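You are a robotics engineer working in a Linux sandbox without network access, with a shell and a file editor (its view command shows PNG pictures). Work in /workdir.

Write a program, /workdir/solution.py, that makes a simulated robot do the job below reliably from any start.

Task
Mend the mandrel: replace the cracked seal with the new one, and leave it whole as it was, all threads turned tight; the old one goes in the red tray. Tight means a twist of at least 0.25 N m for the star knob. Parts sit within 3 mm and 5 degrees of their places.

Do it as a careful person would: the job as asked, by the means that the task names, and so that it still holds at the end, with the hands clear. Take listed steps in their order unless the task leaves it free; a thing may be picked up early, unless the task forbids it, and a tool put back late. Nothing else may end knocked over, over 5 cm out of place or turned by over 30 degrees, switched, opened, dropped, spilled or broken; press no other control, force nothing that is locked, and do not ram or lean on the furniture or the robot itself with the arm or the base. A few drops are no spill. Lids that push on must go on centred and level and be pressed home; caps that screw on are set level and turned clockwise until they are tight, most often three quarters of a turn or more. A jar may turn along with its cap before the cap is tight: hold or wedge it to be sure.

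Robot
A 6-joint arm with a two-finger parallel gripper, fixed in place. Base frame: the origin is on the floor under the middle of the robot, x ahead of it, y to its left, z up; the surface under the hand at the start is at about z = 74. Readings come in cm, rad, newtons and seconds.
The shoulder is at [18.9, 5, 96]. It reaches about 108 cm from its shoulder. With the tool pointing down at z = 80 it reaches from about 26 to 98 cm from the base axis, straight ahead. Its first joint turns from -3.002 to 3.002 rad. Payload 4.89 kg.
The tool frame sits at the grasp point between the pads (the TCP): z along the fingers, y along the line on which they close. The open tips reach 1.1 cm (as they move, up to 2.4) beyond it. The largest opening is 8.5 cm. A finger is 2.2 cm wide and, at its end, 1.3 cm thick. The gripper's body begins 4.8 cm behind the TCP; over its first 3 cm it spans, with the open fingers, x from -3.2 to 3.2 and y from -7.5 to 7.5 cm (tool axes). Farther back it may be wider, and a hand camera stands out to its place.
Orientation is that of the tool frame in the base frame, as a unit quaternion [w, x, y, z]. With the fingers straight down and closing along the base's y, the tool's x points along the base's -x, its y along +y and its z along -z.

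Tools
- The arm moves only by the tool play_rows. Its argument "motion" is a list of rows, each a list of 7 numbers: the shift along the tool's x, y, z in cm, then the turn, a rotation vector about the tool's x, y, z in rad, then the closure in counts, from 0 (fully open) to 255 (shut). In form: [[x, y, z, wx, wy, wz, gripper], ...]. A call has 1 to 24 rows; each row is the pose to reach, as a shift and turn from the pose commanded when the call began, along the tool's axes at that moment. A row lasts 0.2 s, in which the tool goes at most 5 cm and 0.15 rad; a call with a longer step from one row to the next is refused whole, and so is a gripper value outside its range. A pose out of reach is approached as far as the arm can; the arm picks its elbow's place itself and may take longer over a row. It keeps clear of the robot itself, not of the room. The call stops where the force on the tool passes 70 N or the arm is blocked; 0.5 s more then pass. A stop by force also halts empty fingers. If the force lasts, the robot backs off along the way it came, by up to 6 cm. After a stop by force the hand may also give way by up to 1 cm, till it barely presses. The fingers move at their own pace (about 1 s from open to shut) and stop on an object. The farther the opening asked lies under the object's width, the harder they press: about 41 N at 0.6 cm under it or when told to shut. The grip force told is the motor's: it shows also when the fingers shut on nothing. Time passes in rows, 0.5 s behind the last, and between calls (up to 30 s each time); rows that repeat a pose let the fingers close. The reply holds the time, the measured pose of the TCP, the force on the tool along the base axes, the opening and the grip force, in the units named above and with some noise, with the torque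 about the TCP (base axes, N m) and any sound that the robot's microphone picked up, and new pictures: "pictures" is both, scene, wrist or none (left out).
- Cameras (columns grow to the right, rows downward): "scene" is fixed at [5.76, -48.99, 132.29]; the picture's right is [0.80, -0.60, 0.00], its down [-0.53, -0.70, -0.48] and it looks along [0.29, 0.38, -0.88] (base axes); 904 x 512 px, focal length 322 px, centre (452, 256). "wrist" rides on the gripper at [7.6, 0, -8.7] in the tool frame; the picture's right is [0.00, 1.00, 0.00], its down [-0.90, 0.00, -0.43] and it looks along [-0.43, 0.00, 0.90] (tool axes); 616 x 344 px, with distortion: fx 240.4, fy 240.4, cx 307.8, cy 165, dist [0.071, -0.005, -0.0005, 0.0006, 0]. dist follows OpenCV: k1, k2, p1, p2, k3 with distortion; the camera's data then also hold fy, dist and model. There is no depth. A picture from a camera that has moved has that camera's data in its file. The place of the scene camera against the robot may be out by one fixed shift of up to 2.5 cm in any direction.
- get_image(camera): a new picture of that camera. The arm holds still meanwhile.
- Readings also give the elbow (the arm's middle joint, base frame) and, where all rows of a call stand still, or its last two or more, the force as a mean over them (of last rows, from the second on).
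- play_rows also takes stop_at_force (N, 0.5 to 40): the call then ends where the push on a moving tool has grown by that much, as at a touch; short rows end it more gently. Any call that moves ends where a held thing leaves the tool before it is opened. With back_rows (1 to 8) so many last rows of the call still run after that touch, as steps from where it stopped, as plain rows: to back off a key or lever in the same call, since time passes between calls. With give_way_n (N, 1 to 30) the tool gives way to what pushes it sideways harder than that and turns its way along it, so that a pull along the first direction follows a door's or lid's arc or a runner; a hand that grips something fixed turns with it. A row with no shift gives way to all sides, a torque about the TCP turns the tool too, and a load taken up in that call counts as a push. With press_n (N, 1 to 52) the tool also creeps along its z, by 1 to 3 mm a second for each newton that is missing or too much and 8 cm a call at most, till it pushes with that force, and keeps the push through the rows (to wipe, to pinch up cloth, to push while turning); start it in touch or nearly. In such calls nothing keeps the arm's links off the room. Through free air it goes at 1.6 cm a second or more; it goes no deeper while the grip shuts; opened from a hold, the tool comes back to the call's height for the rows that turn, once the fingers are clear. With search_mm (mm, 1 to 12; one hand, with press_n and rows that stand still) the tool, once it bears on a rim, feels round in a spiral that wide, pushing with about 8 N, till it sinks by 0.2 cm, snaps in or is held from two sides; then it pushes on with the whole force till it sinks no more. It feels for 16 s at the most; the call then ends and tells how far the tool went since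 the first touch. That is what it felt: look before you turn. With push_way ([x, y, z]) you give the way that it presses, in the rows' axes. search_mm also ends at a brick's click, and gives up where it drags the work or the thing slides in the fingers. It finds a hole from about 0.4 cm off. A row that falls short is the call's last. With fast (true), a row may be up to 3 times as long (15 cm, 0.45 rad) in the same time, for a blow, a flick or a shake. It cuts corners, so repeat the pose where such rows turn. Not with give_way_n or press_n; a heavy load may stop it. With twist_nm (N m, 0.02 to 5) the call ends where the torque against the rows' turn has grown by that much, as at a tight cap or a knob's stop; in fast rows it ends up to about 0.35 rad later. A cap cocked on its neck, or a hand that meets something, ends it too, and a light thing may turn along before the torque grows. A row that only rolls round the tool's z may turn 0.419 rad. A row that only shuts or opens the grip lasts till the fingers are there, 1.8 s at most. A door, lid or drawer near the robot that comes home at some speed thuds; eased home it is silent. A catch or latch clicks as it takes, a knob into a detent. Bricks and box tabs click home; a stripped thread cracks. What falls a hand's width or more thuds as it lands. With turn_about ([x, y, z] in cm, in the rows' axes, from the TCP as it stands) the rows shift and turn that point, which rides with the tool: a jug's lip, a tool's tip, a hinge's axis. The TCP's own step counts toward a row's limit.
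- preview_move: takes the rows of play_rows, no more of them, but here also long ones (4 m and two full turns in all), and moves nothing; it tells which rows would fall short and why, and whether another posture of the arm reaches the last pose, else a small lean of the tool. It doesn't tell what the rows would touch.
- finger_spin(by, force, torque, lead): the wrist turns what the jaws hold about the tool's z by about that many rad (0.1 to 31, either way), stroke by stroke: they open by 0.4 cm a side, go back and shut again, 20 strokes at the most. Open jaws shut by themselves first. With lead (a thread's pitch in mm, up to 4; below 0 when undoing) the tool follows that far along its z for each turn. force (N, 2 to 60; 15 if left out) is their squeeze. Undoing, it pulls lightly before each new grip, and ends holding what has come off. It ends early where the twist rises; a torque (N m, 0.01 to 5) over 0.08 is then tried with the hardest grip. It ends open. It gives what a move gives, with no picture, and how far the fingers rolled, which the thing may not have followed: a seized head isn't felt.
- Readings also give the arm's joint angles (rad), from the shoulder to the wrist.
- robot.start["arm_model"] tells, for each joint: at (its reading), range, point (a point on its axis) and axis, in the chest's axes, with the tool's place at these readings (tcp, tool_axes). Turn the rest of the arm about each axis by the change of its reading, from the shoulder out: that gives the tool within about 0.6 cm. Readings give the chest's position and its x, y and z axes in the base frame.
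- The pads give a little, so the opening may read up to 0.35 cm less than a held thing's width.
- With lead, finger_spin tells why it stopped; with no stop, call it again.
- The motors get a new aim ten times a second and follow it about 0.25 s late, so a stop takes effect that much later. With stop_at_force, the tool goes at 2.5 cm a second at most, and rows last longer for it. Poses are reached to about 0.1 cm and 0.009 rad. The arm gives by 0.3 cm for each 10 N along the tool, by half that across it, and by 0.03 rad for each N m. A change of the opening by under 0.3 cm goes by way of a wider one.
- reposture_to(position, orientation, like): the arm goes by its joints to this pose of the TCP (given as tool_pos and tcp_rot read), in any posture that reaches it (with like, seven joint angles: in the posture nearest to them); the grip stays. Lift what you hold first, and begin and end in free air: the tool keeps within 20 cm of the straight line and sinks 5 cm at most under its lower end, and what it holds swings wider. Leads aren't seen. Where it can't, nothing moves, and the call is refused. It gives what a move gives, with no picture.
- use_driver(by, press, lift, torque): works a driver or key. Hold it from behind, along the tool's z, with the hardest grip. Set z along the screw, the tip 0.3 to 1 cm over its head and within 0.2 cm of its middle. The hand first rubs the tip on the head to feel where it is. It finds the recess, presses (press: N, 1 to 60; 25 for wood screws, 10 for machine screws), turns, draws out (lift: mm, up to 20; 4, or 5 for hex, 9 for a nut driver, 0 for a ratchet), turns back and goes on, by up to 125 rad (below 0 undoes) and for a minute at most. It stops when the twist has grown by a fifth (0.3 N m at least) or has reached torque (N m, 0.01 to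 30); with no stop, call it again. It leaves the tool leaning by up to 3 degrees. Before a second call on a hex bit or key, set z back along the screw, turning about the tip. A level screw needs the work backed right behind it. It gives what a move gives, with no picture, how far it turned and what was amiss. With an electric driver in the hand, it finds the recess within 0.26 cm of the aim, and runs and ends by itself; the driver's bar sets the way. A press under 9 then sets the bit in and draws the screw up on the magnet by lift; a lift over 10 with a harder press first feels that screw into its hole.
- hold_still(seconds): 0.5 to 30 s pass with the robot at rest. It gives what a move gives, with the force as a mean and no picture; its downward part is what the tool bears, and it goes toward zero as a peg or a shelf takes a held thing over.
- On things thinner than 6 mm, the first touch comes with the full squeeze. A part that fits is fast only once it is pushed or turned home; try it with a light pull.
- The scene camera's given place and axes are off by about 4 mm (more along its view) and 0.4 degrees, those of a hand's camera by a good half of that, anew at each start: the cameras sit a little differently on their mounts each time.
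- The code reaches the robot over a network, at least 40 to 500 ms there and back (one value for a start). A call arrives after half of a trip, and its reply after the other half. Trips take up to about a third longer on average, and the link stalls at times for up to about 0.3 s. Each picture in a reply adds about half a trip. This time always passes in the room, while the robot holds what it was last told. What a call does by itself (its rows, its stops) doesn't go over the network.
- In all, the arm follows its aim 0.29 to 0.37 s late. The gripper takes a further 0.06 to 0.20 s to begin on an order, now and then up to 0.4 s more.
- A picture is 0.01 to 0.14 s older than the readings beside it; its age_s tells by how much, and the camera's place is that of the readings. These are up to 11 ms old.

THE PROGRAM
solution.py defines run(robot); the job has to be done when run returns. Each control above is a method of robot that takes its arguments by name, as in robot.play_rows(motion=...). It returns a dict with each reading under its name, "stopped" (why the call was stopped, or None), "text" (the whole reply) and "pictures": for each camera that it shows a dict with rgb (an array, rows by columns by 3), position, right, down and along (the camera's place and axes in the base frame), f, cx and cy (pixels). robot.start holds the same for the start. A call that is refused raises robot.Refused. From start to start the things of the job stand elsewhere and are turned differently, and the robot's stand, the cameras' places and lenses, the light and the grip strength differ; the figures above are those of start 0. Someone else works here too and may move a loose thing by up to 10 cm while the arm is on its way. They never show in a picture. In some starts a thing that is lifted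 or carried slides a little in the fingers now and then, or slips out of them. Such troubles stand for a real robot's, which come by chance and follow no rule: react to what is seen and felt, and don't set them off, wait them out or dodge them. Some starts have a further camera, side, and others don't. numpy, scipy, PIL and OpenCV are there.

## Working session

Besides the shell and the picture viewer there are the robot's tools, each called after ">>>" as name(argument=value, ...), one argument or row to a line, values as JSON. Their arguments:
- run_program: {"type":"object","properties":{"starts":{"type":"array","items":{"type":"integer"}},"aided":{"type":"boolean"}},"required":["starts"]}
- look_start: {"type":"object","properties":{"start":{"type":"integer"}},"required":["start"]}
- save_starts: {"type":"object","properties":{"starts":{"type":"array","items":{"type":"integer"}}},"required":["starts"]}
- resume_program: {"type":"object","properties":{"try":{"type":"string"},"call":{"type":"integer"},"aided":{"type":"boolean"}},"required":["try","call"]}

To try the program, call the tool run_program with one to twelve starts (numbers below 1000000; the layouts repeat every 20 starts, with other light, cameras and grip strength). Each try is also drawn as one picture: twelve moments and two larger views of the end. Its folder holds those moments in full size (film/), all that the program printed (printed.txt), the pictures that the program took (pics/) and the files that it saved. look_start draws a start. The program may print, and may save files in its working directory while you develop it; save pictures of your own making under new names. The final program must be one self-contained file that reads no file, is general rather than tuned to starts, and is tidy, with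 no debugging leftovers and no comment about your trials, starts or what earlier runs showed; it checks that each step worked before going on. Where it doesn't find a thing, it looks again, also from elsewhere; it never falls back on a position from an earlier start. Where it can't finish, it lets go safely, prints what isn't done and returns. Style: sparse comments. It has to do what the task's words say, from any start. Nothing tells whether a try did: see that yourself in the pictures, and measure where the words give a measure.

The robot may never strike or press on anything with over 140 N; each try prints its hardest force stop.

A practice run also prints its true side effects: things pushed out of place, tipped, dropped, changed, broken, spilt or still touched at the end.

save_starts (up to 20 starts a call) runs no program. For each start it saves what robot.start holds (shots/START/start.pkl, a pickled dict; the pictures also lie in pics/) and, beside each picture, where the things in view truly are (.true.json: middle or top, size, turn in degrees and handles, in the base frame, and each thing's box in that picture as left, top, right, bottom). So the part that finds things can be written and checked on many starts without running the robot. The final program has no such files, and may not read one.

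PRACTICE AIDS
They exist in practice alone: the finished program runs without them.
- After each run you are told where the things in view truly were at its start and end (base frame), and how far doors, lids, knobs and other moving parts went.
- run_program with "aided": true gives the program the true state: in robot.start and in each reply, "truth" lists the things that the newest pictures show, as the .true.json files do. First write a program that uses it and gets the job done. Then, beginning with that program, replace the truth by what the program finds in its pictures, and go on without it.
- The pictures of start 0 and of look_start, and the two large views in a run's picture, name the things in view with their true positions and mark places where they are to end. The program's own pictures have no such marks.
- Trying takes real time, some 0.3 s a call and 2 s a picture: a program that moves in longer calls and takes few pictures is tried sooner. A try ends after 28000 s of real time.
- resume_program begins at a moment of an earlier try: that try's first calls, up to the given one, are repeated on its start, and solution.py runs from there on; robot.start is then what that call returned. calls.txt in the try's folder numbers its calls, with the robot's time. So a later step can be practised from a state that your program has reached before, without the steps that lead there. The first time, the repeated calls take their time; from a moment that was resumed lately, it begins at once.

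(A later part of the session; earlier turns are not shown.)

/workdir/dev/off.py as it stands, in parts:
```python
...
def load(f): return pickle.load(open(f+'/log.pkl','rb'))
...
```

```bash
cd /workdir; wc -l src/*; grep -v "fingers\|unscrew.roll\|screw_on.roll" runs/013_start3/log.txt | awk '/#/ || /stop|sank|held|heard|short/' | cut -c1-210; grep "unscrew.roll\|tighten" runs/013_start3/log.txt | cut -c1-150 | awk 'NR%2==1 || /tighten/'
```

```text
  227 src/a_vision.py
  173 src/b_fit.py
  221 src/c_hand.py
  490 src/d_job.py
 1111 total
  # plate_pose [ 39.8  -46.15] -> [[ 39.64 -45.94], -0.0010124862396763135] cpu 0.1
  # calibrate [ 39.64 -45.94] -0.0010124862396763135 -> [[ 39.99 -46.04], 0.0015860684131772595, [ 0.13  0.22 -0.02], .] cpu 0.4
  # fit_pose star knob <[40.0, -46.0, 80.9] tilt 0 yaw -180.0> [ 39.82 -46.96  76.5 ] [ 39.99 -46.04] -> Pose [ 39.94 -46.18  80.71] tilt 0 spin 30 match 0.66 misfit 5.36 cpu 13.4
  # inspect star knob <[40.0, -46.0, 80.9] tilt 0 yaw -180.0> [ 39.86 -47.47] -> Pose [ 39.94 -46.18  80.71] tilt 0 spin 30 match 0.66 misfit 5.36 cpu 14.8
32 unscrew.feel_to.move t 88.8 p [40.09, -46.12, 82.54] yaw 180 lean -0 F [0.7, -3.0, -0.2] Mz 0.0 w 4.53 stopped in row 3: the force on the tool changed by as much as was aske
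42 unscrew.feel_to.move t 113.8 p [40.05, -45.96, 82.76] yaw 180 lean -0 F [0.0, -1.5, 0.2] Mz 0.03 w 4.52 stopped in row 5: the force on the tool changed by as much as was aske
80 unscrew.feel_to.move t 209.4 p [39.99, -45.94, 83.46] yaw 180 lean -0 F [0.9, 0.4, -0.7] Mz -0.03 w 4.52 stopped in row 5: the force on the tool changed by as much as was aske
  # unscrew Pose [ 39.94 -46.18  80.71] tilt 0 spin 30 match 0.66 misfit 5.36 -> None cpu 0.6
  # free_spots [ 40.   -46.03  85.81] -> [[ 52.49 -45.79], [ 33.49 -56.29], [ 44.74 -56.04], [ 58.24 -47.54]] cpu 0.3
91 take_knob_off.stand_aside.travel t 234.1 p [46.98, -45.69, 83.2] yaw 90 lean -0 F [0.3, -1.3, -0.1] Mz -0.03 w 0.01 stopped in row 11: the held thing left the tool; the commanded pose is
  # after_slip star knob <[58.8, -42.5, 75.7] tilt 180 yaw -68.0> -> None cpu 0.2
  # fit_pose star knob <[58.8, -42.5, 75.7] tilt 180 yaw -68.0> [ 58.75 -42.56  76.5 ] [ 39.99 -46.04] -> Pose [ 58.75 -42.52  75.77] tilt 180 spin -157 match 0.86 misfit 0.21 cpu 12.3
  # inspect star knob <[58.8, -42.5, 75.7] tilt 180 yaw -68.0> [ 58.97 -42.59] -> Pose [ 58.75 -42.52  75.75] tilt 180 spin -157 match 0.86 misfit 0.21 cpu 13.9
  # hover star knob <[58.8, -42.5, 75.7] tilt 180 yaw -68.0> Pose [ 58.86 -42.66  75.75] tilt 180 spin -157 match 0.93 misfit 0.22 moved [ 0.11 -0.14  0.  ]
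  # pick star knob <[58.9, -42.5, 77.2] tilt 180 yaw -68.0> Pose [ 58.75 -42.52  75.75] tilt 180 spin -157 match 0.86 misfit 0.21 -> True cpu 0.9
  # free_spots [ 58.9  -42.68  78.  ] -> [[ 60.74 -51.29], [ 67.49 -43.04], [ 51.74 -46.54], [ 51.49 -37.79]] cpu 0.3
114 lower.feel_to.move t 299.2 p [60.85, -51.18, 77.91] yaw 16 lean 69 F [0.7, -0.7, -1.1] Mz -0.01 w 4.3 stopped in row 7: the force on the tool changed by as much as was aske
  # stand_aside star knob <[64.4, -49.7, 75.7] tilt 180 yaw -130.0> -> None cpu 1.5
  # fit_pose star knob <[64.4, -49.7, 75.7] tilt 180 yaw -130.0> [ 64.39 -49.81  76.5 ] [ 39.99 -46.04] -> Pose [ 64.4  -49.74  75.9 ] tilt 180 spin -158 match 0.89 misfit 0.21 cpu 10.0
  # inspect star knob <[64.4, -49.7, 75.7] tilt 180 yaw -130.0> [ 64.56 -49.78] -> Pose [ 64.4  -49.74  75.75] tilt 180 spin -158 match 0.89 misfit 0.21 cpu 11.5
  # hover star knob <[64.4, -49.7, 75.7] tilt 180 yaw -130.0> Pose [ 64.34 -49.74  75.75] tilt 180 spin -158 match 0.92 misfit 0.27 moved [-0.06  0.01  0.  ]
  # pick star knob <[64.4, -49.7, 77.3] tilt 180 yaw -130.0> Pose [ 64.4  -49.74  75.75] tilt 180 spin -158 match 0.89 misfit 0.21 -> True cpu 0.9
  # free_spots [ 64.37 -49.76  77.97] -> [[ 55.99 -46.79], [ 60.24 -42.04], [ 67.99 -41.79], [ 58.99 -54.04]] cpu 0.2
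139 lower.feel_to.move t 368.9 p [55.94, -46.79, 76.94] yaw -163 lean 70 F [0.4, 0.1, 1.5] Mz -0.05 w 4.31 stopped in row 11: the force on the tool changed by as much as was ask
  # stand_aside star knob <[57.0, -46.6, 76.3] tilt 88 yaw -77.0> -> None cpu 1.4
  # fit_pose star knob <[57.0, -46.6, 76.3] tilt 88 yaw -77.0> [ 56.6  -46.89  76.5 ] [ 39.99 -46.04] -> Pose [ 57.02 -46.68  76.4 ] tilt 88 spin -135 match 0.76 misfit 1.64 cpu 10.4
  # inspect star knob <[57.0, -46.6, 76.3] tilt 88 yaw -77.0> [ 56.7  -46.99] -> Pose [ 57.02 -46.68  76.3 ] tilt 88 spin -135 match 0.76 misfit 1.64 cpu 11.9
  # hover star knob <[57.0, -46.6, 76.3] tilt 88 yaw -77.0> Pose [ 57.14 -46.61  76.3 ] tilt 88 spin -135 match 0.80 misfit 0.77 moved [0.13 0.07 0.  ]
  # pick star knob <[57.0, -46.7, 77.7] tilt 88 yaw -76.0> Pose [ 57.02 -46.68  76.3 ] tilt 88 spin -135 match 0.76 misfit 1.64 -> True cpu 0.8
  # free_spots [ 56.18 -46.93  78.86] -> [[ 65.49 -46.04], [ 59.49 -53.54], [ 50.49 -47.04], [ 51.99 -39.04]] cpu 0.3
  # stand_aside star knob <[66.5, -45.9, 75.7] tilt 0 yaw 51.0> -> None cpu 1.4
  # fit_pose star knob <[66.5, -45.9, 75.7] tilt 0 yaw 51.0> [ 66.59 -45.91  76.5 ] [ 39.99 -46.04] -> Pose [ 66.53 -46.02  75.65] tilt 0 spin 21 match 0.79 misfit 1.36 cpu 11.3
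  # inspect star knob <[66.5, -45.9, 75.7] tilt 0 yaw 51.0> [ 66.41 -45.74] -> Pose [ 66.53 -46.02  75.75] tilt 0 spin 21 match 0.79 misfit 1.36 cpu 12.8
  # fit_pose cracked seal <[39.9, -46.0, 78.3] tilt 0 yaw 180.0> [ 39.94 -46.24  76.5 ] [ 39.99 -46.04] -> Pose [ 39.96 -45.98  78.29] tilt 0 spin 1 match 0.94 misfit 0.23 cpu 2.0
  # inspect cracked seal <[39.9, -46.0, 78.3] tilt 0 yaw 180.0> [ 39.99 -46.72] -> Pose [ 39.96 -45.98  78.29] tilt 0 spin 1 match 0.94 misfit 0.23 cpu 3.2
  # in_tray Pose [ 39.96 -45.98  78.29] tilt 0 spin 1 match 0.94 misfit 0.23 -> False cpu 0.7
  # hover cracked seal <[39.9, -46.0, 78.3] tilt 0 yaw 180.0> Pose [ 39.95 -46.2   78.29] tilt 0 spin 1 match 0.95 misfit 0.10 moved [-0.01 -0.22  0.  ]
  # pick cracked seal <[39.9, -46.0, 83.2] tilt 0 yaw 180.0> Pose [ 39.96 -45.98  78.29] tilt 0 spin 1 match 0.94 misfit 0.23 -> True cpu 0.8
200 lower.feel_to.move t 547.8 p [22.04, -47.51, 76.97] yaw 71 lean 0 F [0.9, -1.3, -0.1] Mz -0.01 w 5.16 hardest press of base, trunk or arm so far: 56 N stopped in row 13: the force on the tool changed by as 
  # put_in_tray cracked seal <[22.2, -47.3, 75.3] tilt 0 yaw 155.0> -> None cpu 0.4
  # fit_pose cracked seal <[22.2, -47.3, 75.3] tilt 0 yaw 155.0> [ 22.18 -47.25  76.5 ] [ 39.99 -46.04] -> Pose [ 22.19 -47.33  75.56] tilt 0 spin -1 match 0.93 misfit 0.24 cpu 2.1
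  # inspect cracked seal <[22.2, -47.3, 75.3] tilt 0 yaw 155.0> [ 22.19 -47.21] -> Pose [ 22.19 -47.33  75.56] tilt 0 spin -1 match 0.93 misfit 0.24 cpu 3.9
  # in_tray Pose [ 22.19 -47.33  75.56] tilt 0 spin -1 match 0.93 misfit 0.24 -> True cpu 0.7
  # fit_pose new seal <[52.0, -54.8, 74.9] tilt 0 yaw 129.0> [ 51.97 -54.58  76.5 ] [ 39.99 -46.04] -> Pose [ 51.99 -54.78  75.13] tilt 0 spin -2 match 0.93 misfit 0.16 cpu 1.9
  # inspect new seal <[52.0, -54.8, 74.9] tilt 0 yaw 129.0> [ 51.56 -53.97] -> Pose [ 51.99 -54.78  74.9 ] tilt 0 spin -2 match 0.93 misfit 0.16 cpu 3.2
  # hover new seal <[52.0, -54.8, 74.9] tilt 0 yaw 129.0> Pose [ 52.05 -54.85  74.9 ] tilt 0 spin -2 match 0.94 misfit 0.05 moved [ 0.06 -0.07  0.  ]
  # pick new seal <[52.0, -54.7, 76.3] tilt 0 yaw 129.0> Pose [ 51.99 -54.78  74.9 ] tilt 0 spin -2 match 0.93 misfit 0.16 -> True cpu 0.7
236 put_on_stud.feel_to.move t 635.6 p [40.05, -46.04, 79.84] yaw 90 lean 0 F [0.3, 0.1, 1.0] Mz -0.01 w 5.1 hardest press of base, trunk or arm so far: 56 N stopped in row 12: the force on the tool changed by 
  # put_on_stud new seal <[40.0, -46.0, 78.3] tilt 0 yaw 125.0> -> None cpu 0.4
  # fit_pose new seal <[40.0, -46.0, 78.3] tilt 0 yaw 125.0> [ 39.94 -46.21  76.5 ] [ 39.99 -46.04] -> Pose [ 39.95 -45.93  78.48] tilt 0 spin -1 match 0.95 misfit 0.11 cpu 2.4
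  # inspect new seal <[40.0, -46.0, 78.3] tilt 0 yaw 125.0> [ 39.91 -46.73] -> Pose [ 39.95 -45.93  78.48] tilt 0 spin -1 match 0.95 misfit 0.11 cpu 3.7
  # fit_pose star knob <[66.5, -45.9, 75.7] tilt 0 yaw 51.0> [ 66.43 -45.9   76.5 ] [ 39.99 -46.04] -> Pose [ 66.42 -46.04  75.55] tilt 0 spin 21 match 0.79 misfit 1.28 cpu 9.1
  # inspect star knob <[66.5, -45.9, 75.7] tilt 0 yaw 51.0> [ 66.51 -45.91] -> Pose [ 66.42 -46.04  75.75] tilt 0 spin 21 match 0.79 misfit 1.28 cpu 10.6
  # hover star knob <[66.5, -45.9, 75.7] tilt 0 yaw 51.0> Pose [ 66.41 -45.98  75.75] tilt 0 spin 21 match 0.95 misfit 0.09 moved [-0.01  0.06  0.  ]
  # pick star knob <[66.5, -45.9, 77.3] tilt 0 yaw 51.0> Pose [ 66.42 -46.04  75.75] tilt 0 spin 21 match 0.79 misfit 1.28 -> True cpu 0.8
268 put_on_stud.feel_to.move t 725.9 p [39.89, -46.3, 83.91] yaw 90 lean 0 F [-0.2, 0.3, 0.2] Mz 0.02 w 4.17 hardest press of base, trunk or arm so far: 56 N stopped in row 13: the force on the tool changed by 
  # put_on_stud star knob <[40.0, -46.0, 81.8] tilt 0 yaw 61.0> -> None cpu 0.5
  # fit_pose star knob <[40.0, -46.0, 81.8] tilt 0 yaw 61.0> [ 40.18 -48.42  76.5 ] [ 39.99 -46.04] -> Pose [ 40.11 -46.02  81.76] tilt 0 spin 31 match 0.80 misfit 3.04 cpu 12.9
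  # inspect star knob <[40.0, -46.0, 81.8] tilt 0 yaw 61.0> [ 39.96 -47.95] -> Pose [ 40.11 -46.02  81.76] tilt 0 spin 31 match 0.80 misfit 3.04 cpu 16.0
  # screw_on Pose [ 40.11 -46.02  81.76] tilt 0 spin 31 match 0.80 misfit 3.04 -> 13 cpu 0.6
  # fit_pose cracked seal <[22.2, -47.3, 75.3] tilt 0 yaw 155.0> [ 22.14 -47.15  76.5 ] [ 39.99 -46.04] -> Pose [ 22.14 -47.26  75.5 ] tilt 0 spin 3 match 0.91 misfit 0.27 cpu 2.7
  # inspect cracked seal <[22.2, -47.3, 75.3] tilt 0 yaw 155.0> [ 22.09 -47.01] -> Pose [ 22.14 -47.26  75.5 ] tilt 0 spin 3 match 0.91 misfit 0.27 cpu 4.4
  # in_tray Pose [ 22.14 -47.26  75.5 ] tilt 0 spin 3 match 0.91 misfit 0.27 -> True cpu 0.7
31 take_knob_off.unscrew.roll t 87.4 p [40.09, -46.12, 82.54] yaw 180 lean -0 F [3.63, -5.8, -1.31] Mz 0.02 w 4.53
37 take_knob_off.unscrew.roll t 100.8 p [39.96, -46.03, 82.73] yaw 180 lean 0 F [3.96, -5.6, -4.39] Mz 0.0 w 4.5
41 take_knob_off.unscrew.roll t 112.0 p [40.05, -45.96, 82.76] yaw 180 lean -0 F [0.47, -4.33, 0.06] Mz -0.05 w 4.52
47 take_knob_off.unscrew.roll t 125.2 p [40.08, -46.1, 82.79] yaw 180 lean 0 F [6.24, -3.88, -5.19] Mz 0.0 w 4.51
51 take_knob_off.unscrew.roll t 135.6 p [40.15, -46.06, 82.91] yaw 179 lean -0 F [4.04, -4.68, -5.46] Mz -0.05 w 4.51
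55 take_knob_off.unscrew.roll t 145.3 p [40.04, -45.95, 82.94] yaw 180 lean -0 F [0.93, -4.95, -7.11] Mz -0.05 w 4.52
59 take_knob_off.unscrew.roll t 155.6 p [40.1, -45.94, 83.03] yaw 180 lean -0 F [6.08, -4.83, -4.9] Mz 0.04 w 4.51
63 take_knob_off.unscrew.roll t 165.8 p [40.02, -45.89, 83.12] yaw 180 lean 0 F [3.55, -4.18, -4.7] Mz -0.06 w 4.49
67 take_knob_off.unscrew.roll t 176.6 p [40.11, -45.95, 83.18] yaw 180 lean -0 F [3.4, -4.29, -4.46] Mz -0.04 w 4.53
71 take_knob_off.unscrew.roll t 187.0 p [40.1, -46.01, 83.25] yaw 180 lean 0 F [0.88, -4.51, -4.23] Mz -0.06 w 4.5
75 take_knob_off.unscrew.roll t 197.4 p [40.03, -46.0, 83.25] yaw 180 lean 0 F [4.18, -4.8, -4.83] Mz -0.08 w 4.48
79 take_knob_off.unscrew.roll t 207.6 p [39.99, -45.94, 83.46] yaw 180 lean -0 F [3.53, -3.56, -2.69] Mz -0.03 w 4.52
85 take_knob_off.unscrew.roll t 220.8 p [40.04, -45.94, 83.66] yaw 180 lean -0 F [3.18, -1.06, -0.12] Mz 0.02 w 4.53
335 screw_on.tighten.roll t 935.8 p [39.95, -45.99, 82.49] yaw 159 lean 0 F [-0.42, -0.39, -0.52] Mz 0.27 w 4.51 hardest press of base, trunk or arm s
336 screw_on.tighten.roll t 937.4 p [39.95, -45.99, 82.49] yaw 157 lean 0 F [-0.06, -0.48, -3.56] Mz 0.39 w 4.51 hardest press of base, trunk or arm s
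337 screw_on.tighten.roll t 938.9 p [39.95, -46.0, 82.49] yaw 155 lean 0 F [-0.72, 0.38, -1.8] Mz 0.24 w 4.51 hardest press of base, trunk or arm so f
338 screw_on.tighten.roll t 940.5 p [39.95, -46.0, 82.5] yaw 153 lean 0 F [-0.37, -0.32, -3.22] Mz 0.19 w 4.51 hardest press of base, trunk or arm so 
339 screw_on.tighten.roll t 942.1 p [40.08, -46.09, 82.71] yaw 151 lean 0 F [-0.87, 0.5, -1.84] Mz 0.44 w 4.51 hardest press of base, trunk or arm so 
340 screw_on.tighten.roll t 943.7 p [40.08, -46.09, 82.72] yaw 150 lean -0 F [-0.85, -0.28, -1.21] Mz 0.77 w 4.51 hardest press of base, trunk or arm 
341 screw_on.tighten.roll t 945.3 p [40.08, -46.1, 82.73] yaw 148 lean -0 F [-0.54, -0.22, -1.3] Mz 0.78 w 4.51 hardest press of base, trunk or arm so
```

```bash
cd /workdir; grep -v "#" runs/013_start3/log.txt | awk '$1>=104 && $1<=120' | cut -c1-200; grep -c hardest runs/013_start1/log.txt; grep -m1 hardest runs/013_start3/log.txt | cut -c1-200; ls runs/013_start3/film; cat runs/013_start3/printed.txt
```

```text
104 bring.pick.travel t 275.7 p [58.69, -42.56, 82.4] yaw 83 lean 0 F [-0.03, 0.21, -0.16] Mz 0.05 w 5.83
105 bring.pick.move t 277.3 p [58.85, -42.65, 82.51] yaw 83 lean 0 F [-0.4, 0.5, -0.1] Mz -0.01 w 5.83
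106 pick.feel_to.move t 282.3 p [58.85, -42.64, 76.59] yaw 83 lean 0 F [0.0, -0.2, 0.2] Mz 0.03 w 5.83
107 pick.fingers.roll t 284.7 p [58.85, -42.64, 76.61] yaw 83 lean 0 F [-0.15, -0.17, 0.03] Mz 0.01 w 4.3
108 pick.feel_to.move t 286.3 p [58.96, -42.69, 77.94] yaw 83 lean 0 F [0.4, -0.4, -1.3] Mz -0.02 w 4.3
109 bring.stand_aside.travel t 288.3 p [59.0, -42.73, 77.99] yaw 90 lean 0 F [0.35, 0.13, -0.67] Mz 0.01 w 4.3
112 bring.stand_aside.travel t 293.4 p [60.72, -51.41, 78.08] yaw 16 lean 0 F [-0.9, 0.3, -0.9] Mz 0.0 w 4.3
113 bring.stand_aside.travel t 296.9 p [60.79, -51.16, 78.61] yaw 16 lean 70 F [0.4, 0.3, -0.4] Mz 0.01 w 4.3
114 lower.feel_to.move t 299.2 p [60.85, -51.18, 77.91] yaw 16 lean 69 F [0.7, -0.7, -1.1] Mz -0.01 w 4.3 stopped in row 7: the force on the tool changed by as much as was aske
115 release.fingers.roll t 300.8 p [60.65, -51.19, 77.81] yaw 16 lean 70 F [1.26, -0.09, 1.63] Mz -0.01 w 6.05
116 release.feel_to.move t 302.4 p [60.67, -51.2, 79.19] yaw 15 lean 70 F [0.5, -0.2, 0.5] Mz 0.02 w 6.05
117 lower.release.move t 303.9 p [60.71, -51.27, 84.28] yaw 15 lean 70 F [0.4, 0.2, -0.3] Mz -0.01 w 6.05
118 bring.stand_aside.travel t 307.5 p [60.73, -51.27, 84.3] yaw 16 lean 1 F [-1.0, 0.2, -0.3] Mz -0.02 w 6.05
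120 overviews.look.travel t 312.0 p [61.22, -51.25, 95.89] yaw 90 lean 0 F [0.18, -0.07, 0.17] Mz 0.02 w 8.51
0
164 lower.feel_to.move t 443.6 p [65.42, -46.22, 77.93] yaw 23 lean 70 F [-0.6, 1.0, -1.4] Mz 0.03 w 4.15 the forearm leant on something, up to 52 N hardest press of base, trunk or arm so far: 48 N
00_0s.png
01_36s.png
02_82s.png
03_122s.png
04_177s.png
05_221s.png
06_322s.png
07_413s.png
08_574s.png
09_793s.png
10_881s.png
11_986s.png
The star knob slipped out of the fingers; looking for it.
```

View /workdir/runs/013_start3/film.png

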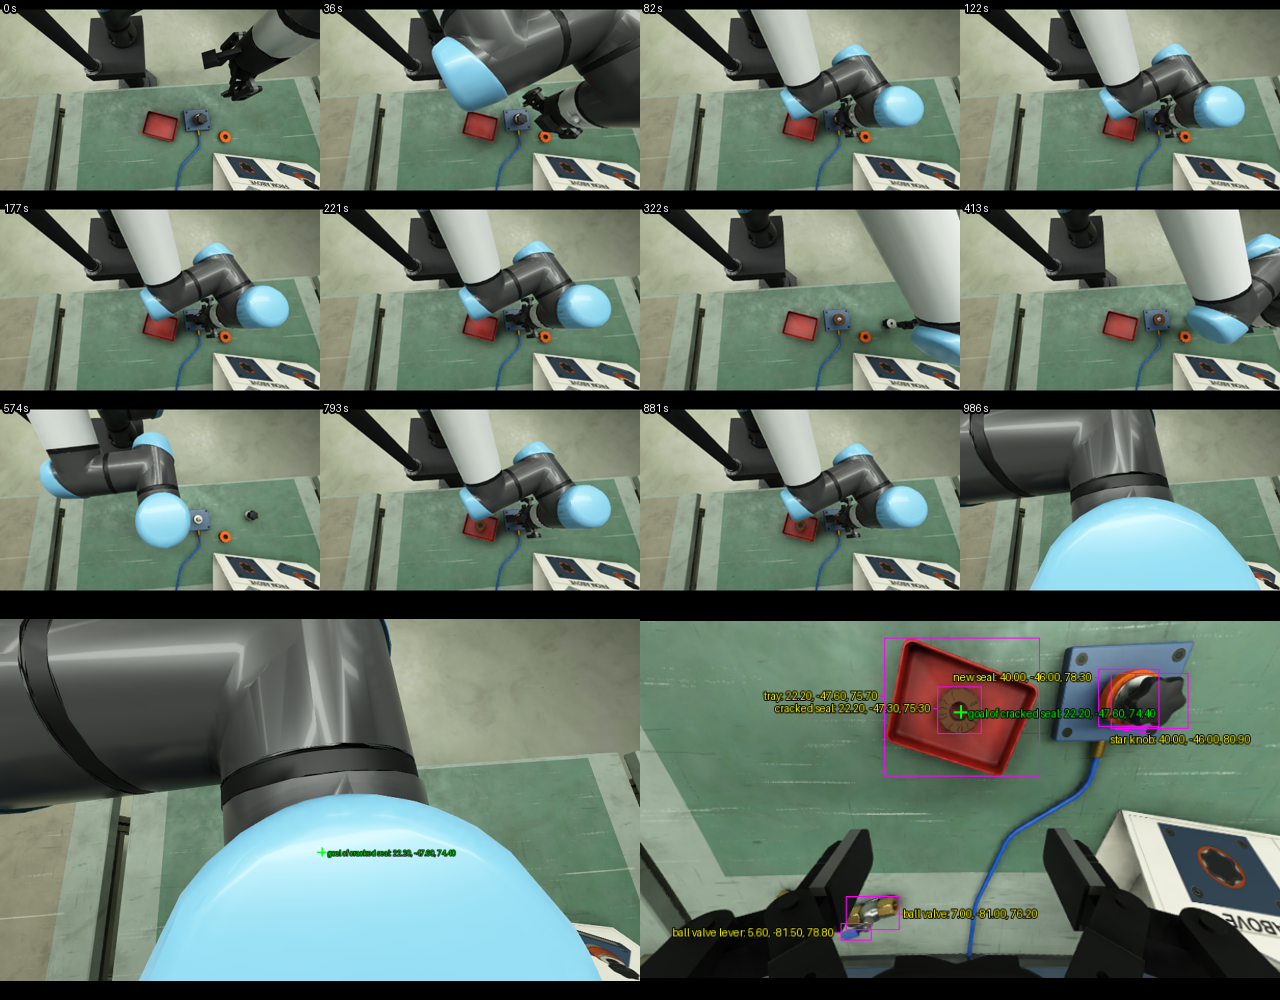

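```bash
cd /workdir; python3 -c "
import pickle
r=pickle.load(open('runs/012_start3/log.pkl','rb'))[0][1]
print(r['arm_model']); print({k:r[k] for k in r if k not in ('pictures','truth','text','arm_model')})"; grep -v "#" runs/013_start3/log.txt | awk '($1>=160 && $1<=169) || ($1>=136 && $1<=142)' | cut -c1-240; sed -n 110,116p runs/013_start3/calls.txt
```

```text
{'at': [-1.08228, 0.02007, 0.0, 1.88094, 1.90119, 1.5708, -1.0821], 'range': [[-2.96706, 2.96706], [-1.65806, 1.95477], [0.0, 0.0], [0.03491, 2.86234], [-1.15192, 4.76475], [-2.96706, 2.96706], [-3.05433, 3.05433]], 'point': [[6.0, 0.0, 0.0], [18.19, 6.48, 0.0], [18.19, 6.48, 0.0], [7.02, -0.43, 42.49], [24.43, -33.17, 29.78], [35.64, -27.21, 29.78], [40.33, -36.04, 19.78]], 'axis': [[0.0, 0.0, 1.0], [0.883, 0.4694, 0.0], [0.0, 0.0, 0.0], [0.883, 0.4694, 0.0], [-0.883, -0.4694, 0.0], [-0.4694, 0.883, 0.0], [0.0, 0.0, -1.0]], 'slides': [False, False, False, False, False, False, False], 'tcp': [40.33, -36.04, 5.57], 'tool_axes': [[-1.0, 0.0, 0.0], [0.0, 1.0, 0.0], [0.0, 0.0, -1.0]]}
{'stopped': None, 'time_s': 0.0, 'tool_pos': [40.33, -36.0, 101.53], 'tcp_rot': [0.0, 0.0, 1.0, 0.0], 'wrist_force': [0.5, -0.2, 0.0], 'ft_torque': [0.0, 0.0, -0.02], 'grip_width': 8.5, 'grip_force': 0.1, 'joint angles': [-1.082, 0.021, 0.0, 1.881, 1.901, 1.571, -1.082], 'elbow': [6.97, -0.32, 138.62], 'chest position': [-0.04, 0.08, 96.06], 'chest axes': [[1.0, 0.0, 0.0], [0.0, 1.0, 0.0], [0.0, 0.0, 1.0]], 'cp': array([ 40.33, -36.  , 101.53]), 'cr': array([[-1.,  0.,  0.],
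       [ 0.,  1.,  0.],
       [ 0.,  0., -1.]])}
137 bring.stand_aside.travel t 362.2 p [56.06, -46.77, 77.84] yaw -163 lean 0 F [0.5, 0.0, -1.8] Mz -0.03 w 4.31
138 bring.stand_aside.travel t 365.8 p [56.07, -46.83, 78.57] yaw -163 lean 70 F [0.1, 0.3, -1.8] Mz 0.03 w 4.31
139 lower.feel_to.move t 368.9 p [55.94, -46.79, 76.94] yaw -163 lean 70 F [0.4, 0.1, 1.5] Mz -0.05 w 4.31 stopped in row 11: the force on the tool changed by as much as was ask
140 release.fingers.roll t 370.5 p [55.94, -46.79, 76.94] yaw -163 lean 70 F [0.3, -0.19, 0.02] Mz -0.02 w 6.03
141 release.feel_to.move t 372.1 p [56.07, -46.87, 78.36] yaw -163 lean 70 F [0.5, 0.0, 0.1] Mz 0.01 w 6.03
142 lower.release.move t 373.6 p [56.11, -46.82, 83.45] yaw -163 lean 70 F [-0.3, 0.2, 0.5] Mz -0.01 w 6.03
162 bring.stand_aside.travel t 436.8 p [65.45, -46.08, 78.87] yaw 20 lean -0 F [-0.2, -0.8, -0.1] Mz 0.02 w 4.15
163 bring.stand_aside.travel t 440.4 p [65.45, -46.06, 79.37] yaw 21 lean 70 F [0.4, 0.1, -0.8] Mz -0.01 w 4.15
164 lower.feel_to.move t 443.6 p [65.42, -46.22, 77.93] yaw 23 lean 70 F [-0.6, 1.0, -1.4] Mz 0.03 w 4.15 the forearm leant on something, up to 52 N hardest press of base, trunk or arm so far: 48 N
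165 release.fingers.roll t 445.2 p [65.46, -46.17, 77.73] yaw 23 lean 70 F [-0.01, 0.0, -0.25] Mz 0.05 w 6.05 the forearm leant on something, up to 56 N hardest press of base, trunk or arm so far: 54 N
166 release.feel_to.move t 446.8 p [65.42, -46.02, 78.77] yaw 21 lean 70 F [-0.6, 0.2, -0.5] Mz 0.02 w 6.05 the forearm leant on something, up to 56 N hardest press of base, trunk or arm so far: 56 N
167 lower.release.move t 448.4 p [65.49, -46.06, 83.78] yaw 21 lean 70 F [0.1, 0.9, -0.2] Mz 0.0 w 6.05 hardest press of base, trunk or arm so far: 56 N
168 bring.stand_aside.travel t 451.9 p [65.55, -46.09, 83.74] yaw 20 lean -0 F [0.9, 0.0, 0.6] Mz -0.01 w 6.05 hardest press of base, trunk or arm so far: 56 N
110 289.4 s preview_move
111 289.8 s preview_move
112 293.4 s play_rows
113 296.9 s play_rows
114 299.2 s play_rows
115 300.8 s play_rows
116 302.4 s play_rows
```

```bash
cd /workdir && cat dev/build.sh && cat src/a_vision.py
```

```text
cd /workdir; cat src/a_vision.py src/b_fit.py src/c_hand.py src/d_job.py "$@" > solution.py; python3 -m py_compile solution.py && wc -l solution.py
"""Replace the mandrel's cracked seal. Lengths are in cm, angles in rad."""
from dataclasses import dataclass
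from itertools import combinations, islice

import cv2
import numpy as np
from scipy.optimize import least_squares
from scipy.spatial.transform import Rotation

BENCH = 74.0
PLATE_HALF = np.array([6.0, 5.0])
PLATE_TOP = BENCH + 2.2
SCREWS = np.array([[4.8, 3.8], [-4.8, 3.8], [-4.8, -3.8], [4.8, -3.8]])
SEAT = BENCH + 3.4
STUD_TOP = BENCH + 6.8
PITCH = 0.15
TRAY_HALF = np.array([7.5, 5.5])
TRAY_FLOOR = BENCH + 0.4
TRAY_RIM = BENCH + 3.5
MAT_COLOUR = np.array([112, 140, 122], np.float32)
UP = np.array([0.0, 0.0, 1.0])
deg = np.radians
norm = np.linalg.norm


class Failed(Exception):
    """The job cannot go on."""


class Slipped(Exception):
    """The held part has left the fingers."""


def ramp(x, low, high):
    return np.clip((x - low) / (high - low), 0, 1)


def wrap(angle, period=2 * np.pi):
    return (angle + period / 2) % period - period / 2


def heading(angle):
    return np.array([np.cos(angle), np.sin(angle)])


def bearing(vector):
    return np.arctan2(vector[1], vector[0])


def turned(points, angle):
    return points @ np.array([heading(angle), heading(angle + np.pi / 2)])


def disc(radius):
    return cv2.getStructuringElement(cv2.MORPH_ELLIPSE, (2 * round(radius) + 1,) * 2)


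# ---------------------------------------------------------------- pictures

def mat_gains(rgb):
    """Channel gains that give the green mat its usual colour."""
    pixels = cv2.blur(rgb, (7, 7))[::3, ::3].reshape(-1, 3).astype(np.float32) + 1
    pixels = pixels[(pixels[:, 1] > 70) & (pixels[:, 1] < 240)]
    if len(pixels) < 200:
        return np.ones(3, np.float32)
    tint = np.log(pixels[:, [0, 2]] / pixels[:, [1]])
    green = -tint.sum(1) - 0.5 * abs(tint[:, 0] - tint[:, 1])
    alike = green > np.quantile(green, 0.97)
    for _ in range(2):
        alike = norm(tint - np.median(tint[alike], 0), axis=1) < 0.08
    return MAT_COLOUR / np.median(pixels[alike], 0)


def colour_masks(rgb, gains):
    """How much each pixel looks like each material, from 0 to 1."""
    image = cv2.GaussianBlur(rgb.astype(np.float32), (0, 0), 0.7) * gains
    r, g, b = cv2.split(image)
    most, least = image.max(2), image.min(2)
    chroma = (most - least) / (most + least + 20)
    warm = ramp((r - g) / (r + g + 10), 0.06, 0.14)
    rubber = ramp((g - b) / np.maximum(r - b, 5), 0.14, 0.24)
    vivid = np.maximum(ramp((r - b) / (r + b + 10), 0.5, 0.6), ramp(r, 145, 175))
    green = (g - (r + b) / 2) / (g + 10)
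    dark = ramp(g, 90, 60) * ramp(chroma, 0.2, 0.12) * ramp(g - (r + b) / 2, 11, 6)
    blue = ramp((b - g) / (b + g + 10), -0.03, 0.03) * ramp((b - r) / (b + r + 10), 0.05, 0.13)
    white = ramp(least, 175, 195) * ramp(chroma, 0.1, 0.06)
    return {
        "orange": warm * rubber * vivid,
        "brown": warm * rubber * (1 - vivid),
        "red": warm * (1 - rubber) * ramp(r - b, 15, 30),
        "blue": blue,
        "dark": dark,
        "grey": np.maximum(dark, ramp(green, 0.09, 0.04) * ramp(chroma, 0.1, 0.06)),
        "white": white,
        "light": b / 255,
        "mat": ramp(green, 0.05, 0.1) * ramp(chroma, 0.3, 0.22) * (1 - warm) * (1 - blue) * (1 - dark),
        "bare": 1 - np.maximum.reduce([warm, blue, dark, white, ramp(chroma, 0.22, 0.3)]),
    }


class Grid:
    """A square of cells on a level plane."""

    def __init__(self, centre, half, cell):
        self.cell = cell
        self.corner = np.asarray(centre[:2]) - half
        steps = np.arange(0, 2 * half, cell)
        self.points = self.corner + np.stack(np.meshgrid(steps, steps), -1)

    def at(self, z):
        return np.dstack([self.points, np.full(self.points.shape[:2], z)])

    def read(self, cells, points):
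        index = np.rint((points[..., :2] - self.corner) / self.cell).astype(int)
        index = np.clip(index, 0, len(cells) - 1)
        return cells[index[..., 1], index[..., 0]]

    def blobs(self, mask, smallest, largest, thinnest=0):
        """Outlines of the patches whose area is within the limits."""
        solid = cv2.morphologyEx((mask > 0.5).astype(np.uint8), cv2.MORPH_OPEN, disc(thinnest / 2 / self.cell))
        count, labels, stats, _ = cv2.connectedComponentsWithStats(solid)
        return [self.points[labels == i].astype(np.float32) for i in range(1, count)
                if smallest < stats[i, cv2.CC_STAT_AREA] * self.cell ** 2 < largest]


class View:
    """One picture, with the pose of its camera (axes: right, down, along)."""

    def __init__(self, picture, gains, position, rotation):
        self.lens = np.array([[picture["f"], 0, picture["cx"]],
                              [0, picture.get("fy", picture["f"]), picture["cy"]], [0, 0, 1]])
        self.distortion = picture.get("dist", [0] * 5)
        self.masks = colour_masks(picture["rgb"], gains)
        v, u = np.indices(picture["rgb"].shape[:2])
        fingers = (v - picture["cy"] > 0.1 * picture["f"]) & (abs(u - picture["cx"]) > 0.27 * picture["f"])
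        self.masks["unhidden"] = np.float32(~fingers)
        self.position, self.rotation = np.asarray(position, float), rotation

    def sample(self, material, points):
        """A material's mask where a 2-D array of points appears; 0 outside the picture."""
        local = (points - self.position) @ self.rotation.as_matrix()
        x, y = np.moveaxis(local[..., :2] / np.maximum(local[..., 2:], 1e-3), -1, 0)
        k1, k2, p1, p2, k3 = self.distortion
        rr = np.minimum(x * x + y * y, 4)
        radial = 1 + rr * (k1 + rr * (k2 + rr * k3))
        u = self.lens[0, 0] * (x * radial + 2 * p1 * x * y + p2 * (rr + 2 * x * x)) + self.lens[0, 2]
        v = self.lens[1, 1] * (y * radial + p1 * (rr + 2 * y * y) + 2 * p2 * x * y) + self.lens[1, 2]
        u, v = (np.clip(c, -9, 9999).astype(np.float32) for c in (u, v))
        return cv2.remap(self.masks[material], u, v, cv2.INTER_LINEAR)

    def blobs(self, material, grid, z, *limits):
        return grid.blobs(self.sample(material, grid.at(z)), *limits)


def plate_candidates(view):
    """Blue patches of the plate's size, those with mat all round them first."""
    grid = Grid([0, 0], 100, 0.3)
    found = []
    for blob in view.blobs("blue", grid, PLATE_TOP, 35, 220, 1.6):
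        centre = np.array(cv2.minAreaRect(blob)[0])
        around = Grid(centre, 11, 0.5)
        outside = norm(around.points - centre, axis=2) > 8
        found.append((view.sample("mat", around.at(BENCH))[outside].mean(), centre))
    return [entry for entry in found if entry[0] > 0.2]


def screw_heads(view, near):
    """Round dark spots of a screw head's size on blue."""
    grid = Grid(near, 12, 0.06)
    light, blue = (view.sample(material, grid.at(PLATE_TOP)) for material in ("light", "blue"))
    around = cv2.morphologyEx(light, cv2.MORPH_CLOSE, disc(0.9 / grid.cell))
    heads = []
    for spot in grid.blobs(light < 0.7 * around, 0.45, 1.7, 0.3):
        centre = spot.mean(0)
        rim = centre + 0.9 * heading(np.arange(0, 2 * np.pi, 0.3)).T
        roundness = len(spot) * grid.cell ** 2 / (np.pi * cv2.minEnclosingCircle(spot)[1] ** 2)
        if roundness > 0.75 and grid.read(blue, rim).mean() > 0.6:
            heads.append(centre)
    return heads


def match_screws(heads, centre, angle, within):
    """Pairs of a seen head and its offset on the plate."""
    expected = centre + turned(SCREWS, angle)
    return [(head, SCREWS[i]) for head in heads for i in range(4) if norm(head - expected[i]) < within]


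def plate_pose(view, near):
    """Centre and direction of the plate whose screws show, or None."""
    heads = screw_heads(view, near)
    for a, b in combinations(heads, 2):
        for screw in SCREWS[:2]:
            centre, angle = (a + b) / 2, wrap(bearing(a - b) - bearing(screw), np.pi)
            if len(match_screws(heads, centre, angle, 0.5)) == 4:
                return centre, angle
    return None


def calibrate(views, centre, angle):
    """The plate's pose and the error of the camera's mount, from the screws in several views."""
    sightings = [(view, view.rotation.inv().apply([*head, PLATE_TOP] - view.position), screw)
                 for view in views for head, screw in match_screws(screw_heads(view, centre), centre, angle, 1.6)]
    if len(sightings) < 3 * len(views):
        return None

    def residuals(values):
        shift, twist = values[3:6], Rotation.from_rotvec(values[6:])
        errors = []
        for view, ray, screw in sightings:
            eye, ray = view.position + view.rotation.apply(shift), (view.rotation * twist).apply(ray)
            hit = eye + ray * (PLATE_TOP - eye[2]) / ray[2]
            errors.extend((hit[:2] - values[:2] - turned(screw, values[2])) / 0.06)
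        return np.array([*errors, *shift / 0.3, *values[6:] / 0.008])

    result = least_squares(residuals, [*centre, angle, 0, 0, 0, 0, 0, 0], loss="soft_l1", x_scale="jac")
    if np.median(abs(result.fun)) > 2.5:
        return None
    return result.x[:2], result.x[2], result.x[3:6], Rotation.from_rotvec(result.x[6:])


def tray_pose(view, near):
    """Centre and long direction of the tray, if the view shows all of it."""
    for blob in view.blobs("red", Grid(near, 40, 0.25), TRAY_RIM - 0.5, 110, 280, 1.0):
        centre, (a, b), angle = cv2.minAreaRect(blob)
        if (abs(sorted([a, b], reverse=True) - 2 * TRAY_HALF - 0.6) < 1.6).all():
            return np.array(centre), deg(angle) + (a < b) * np.pi / 2
    return None
```

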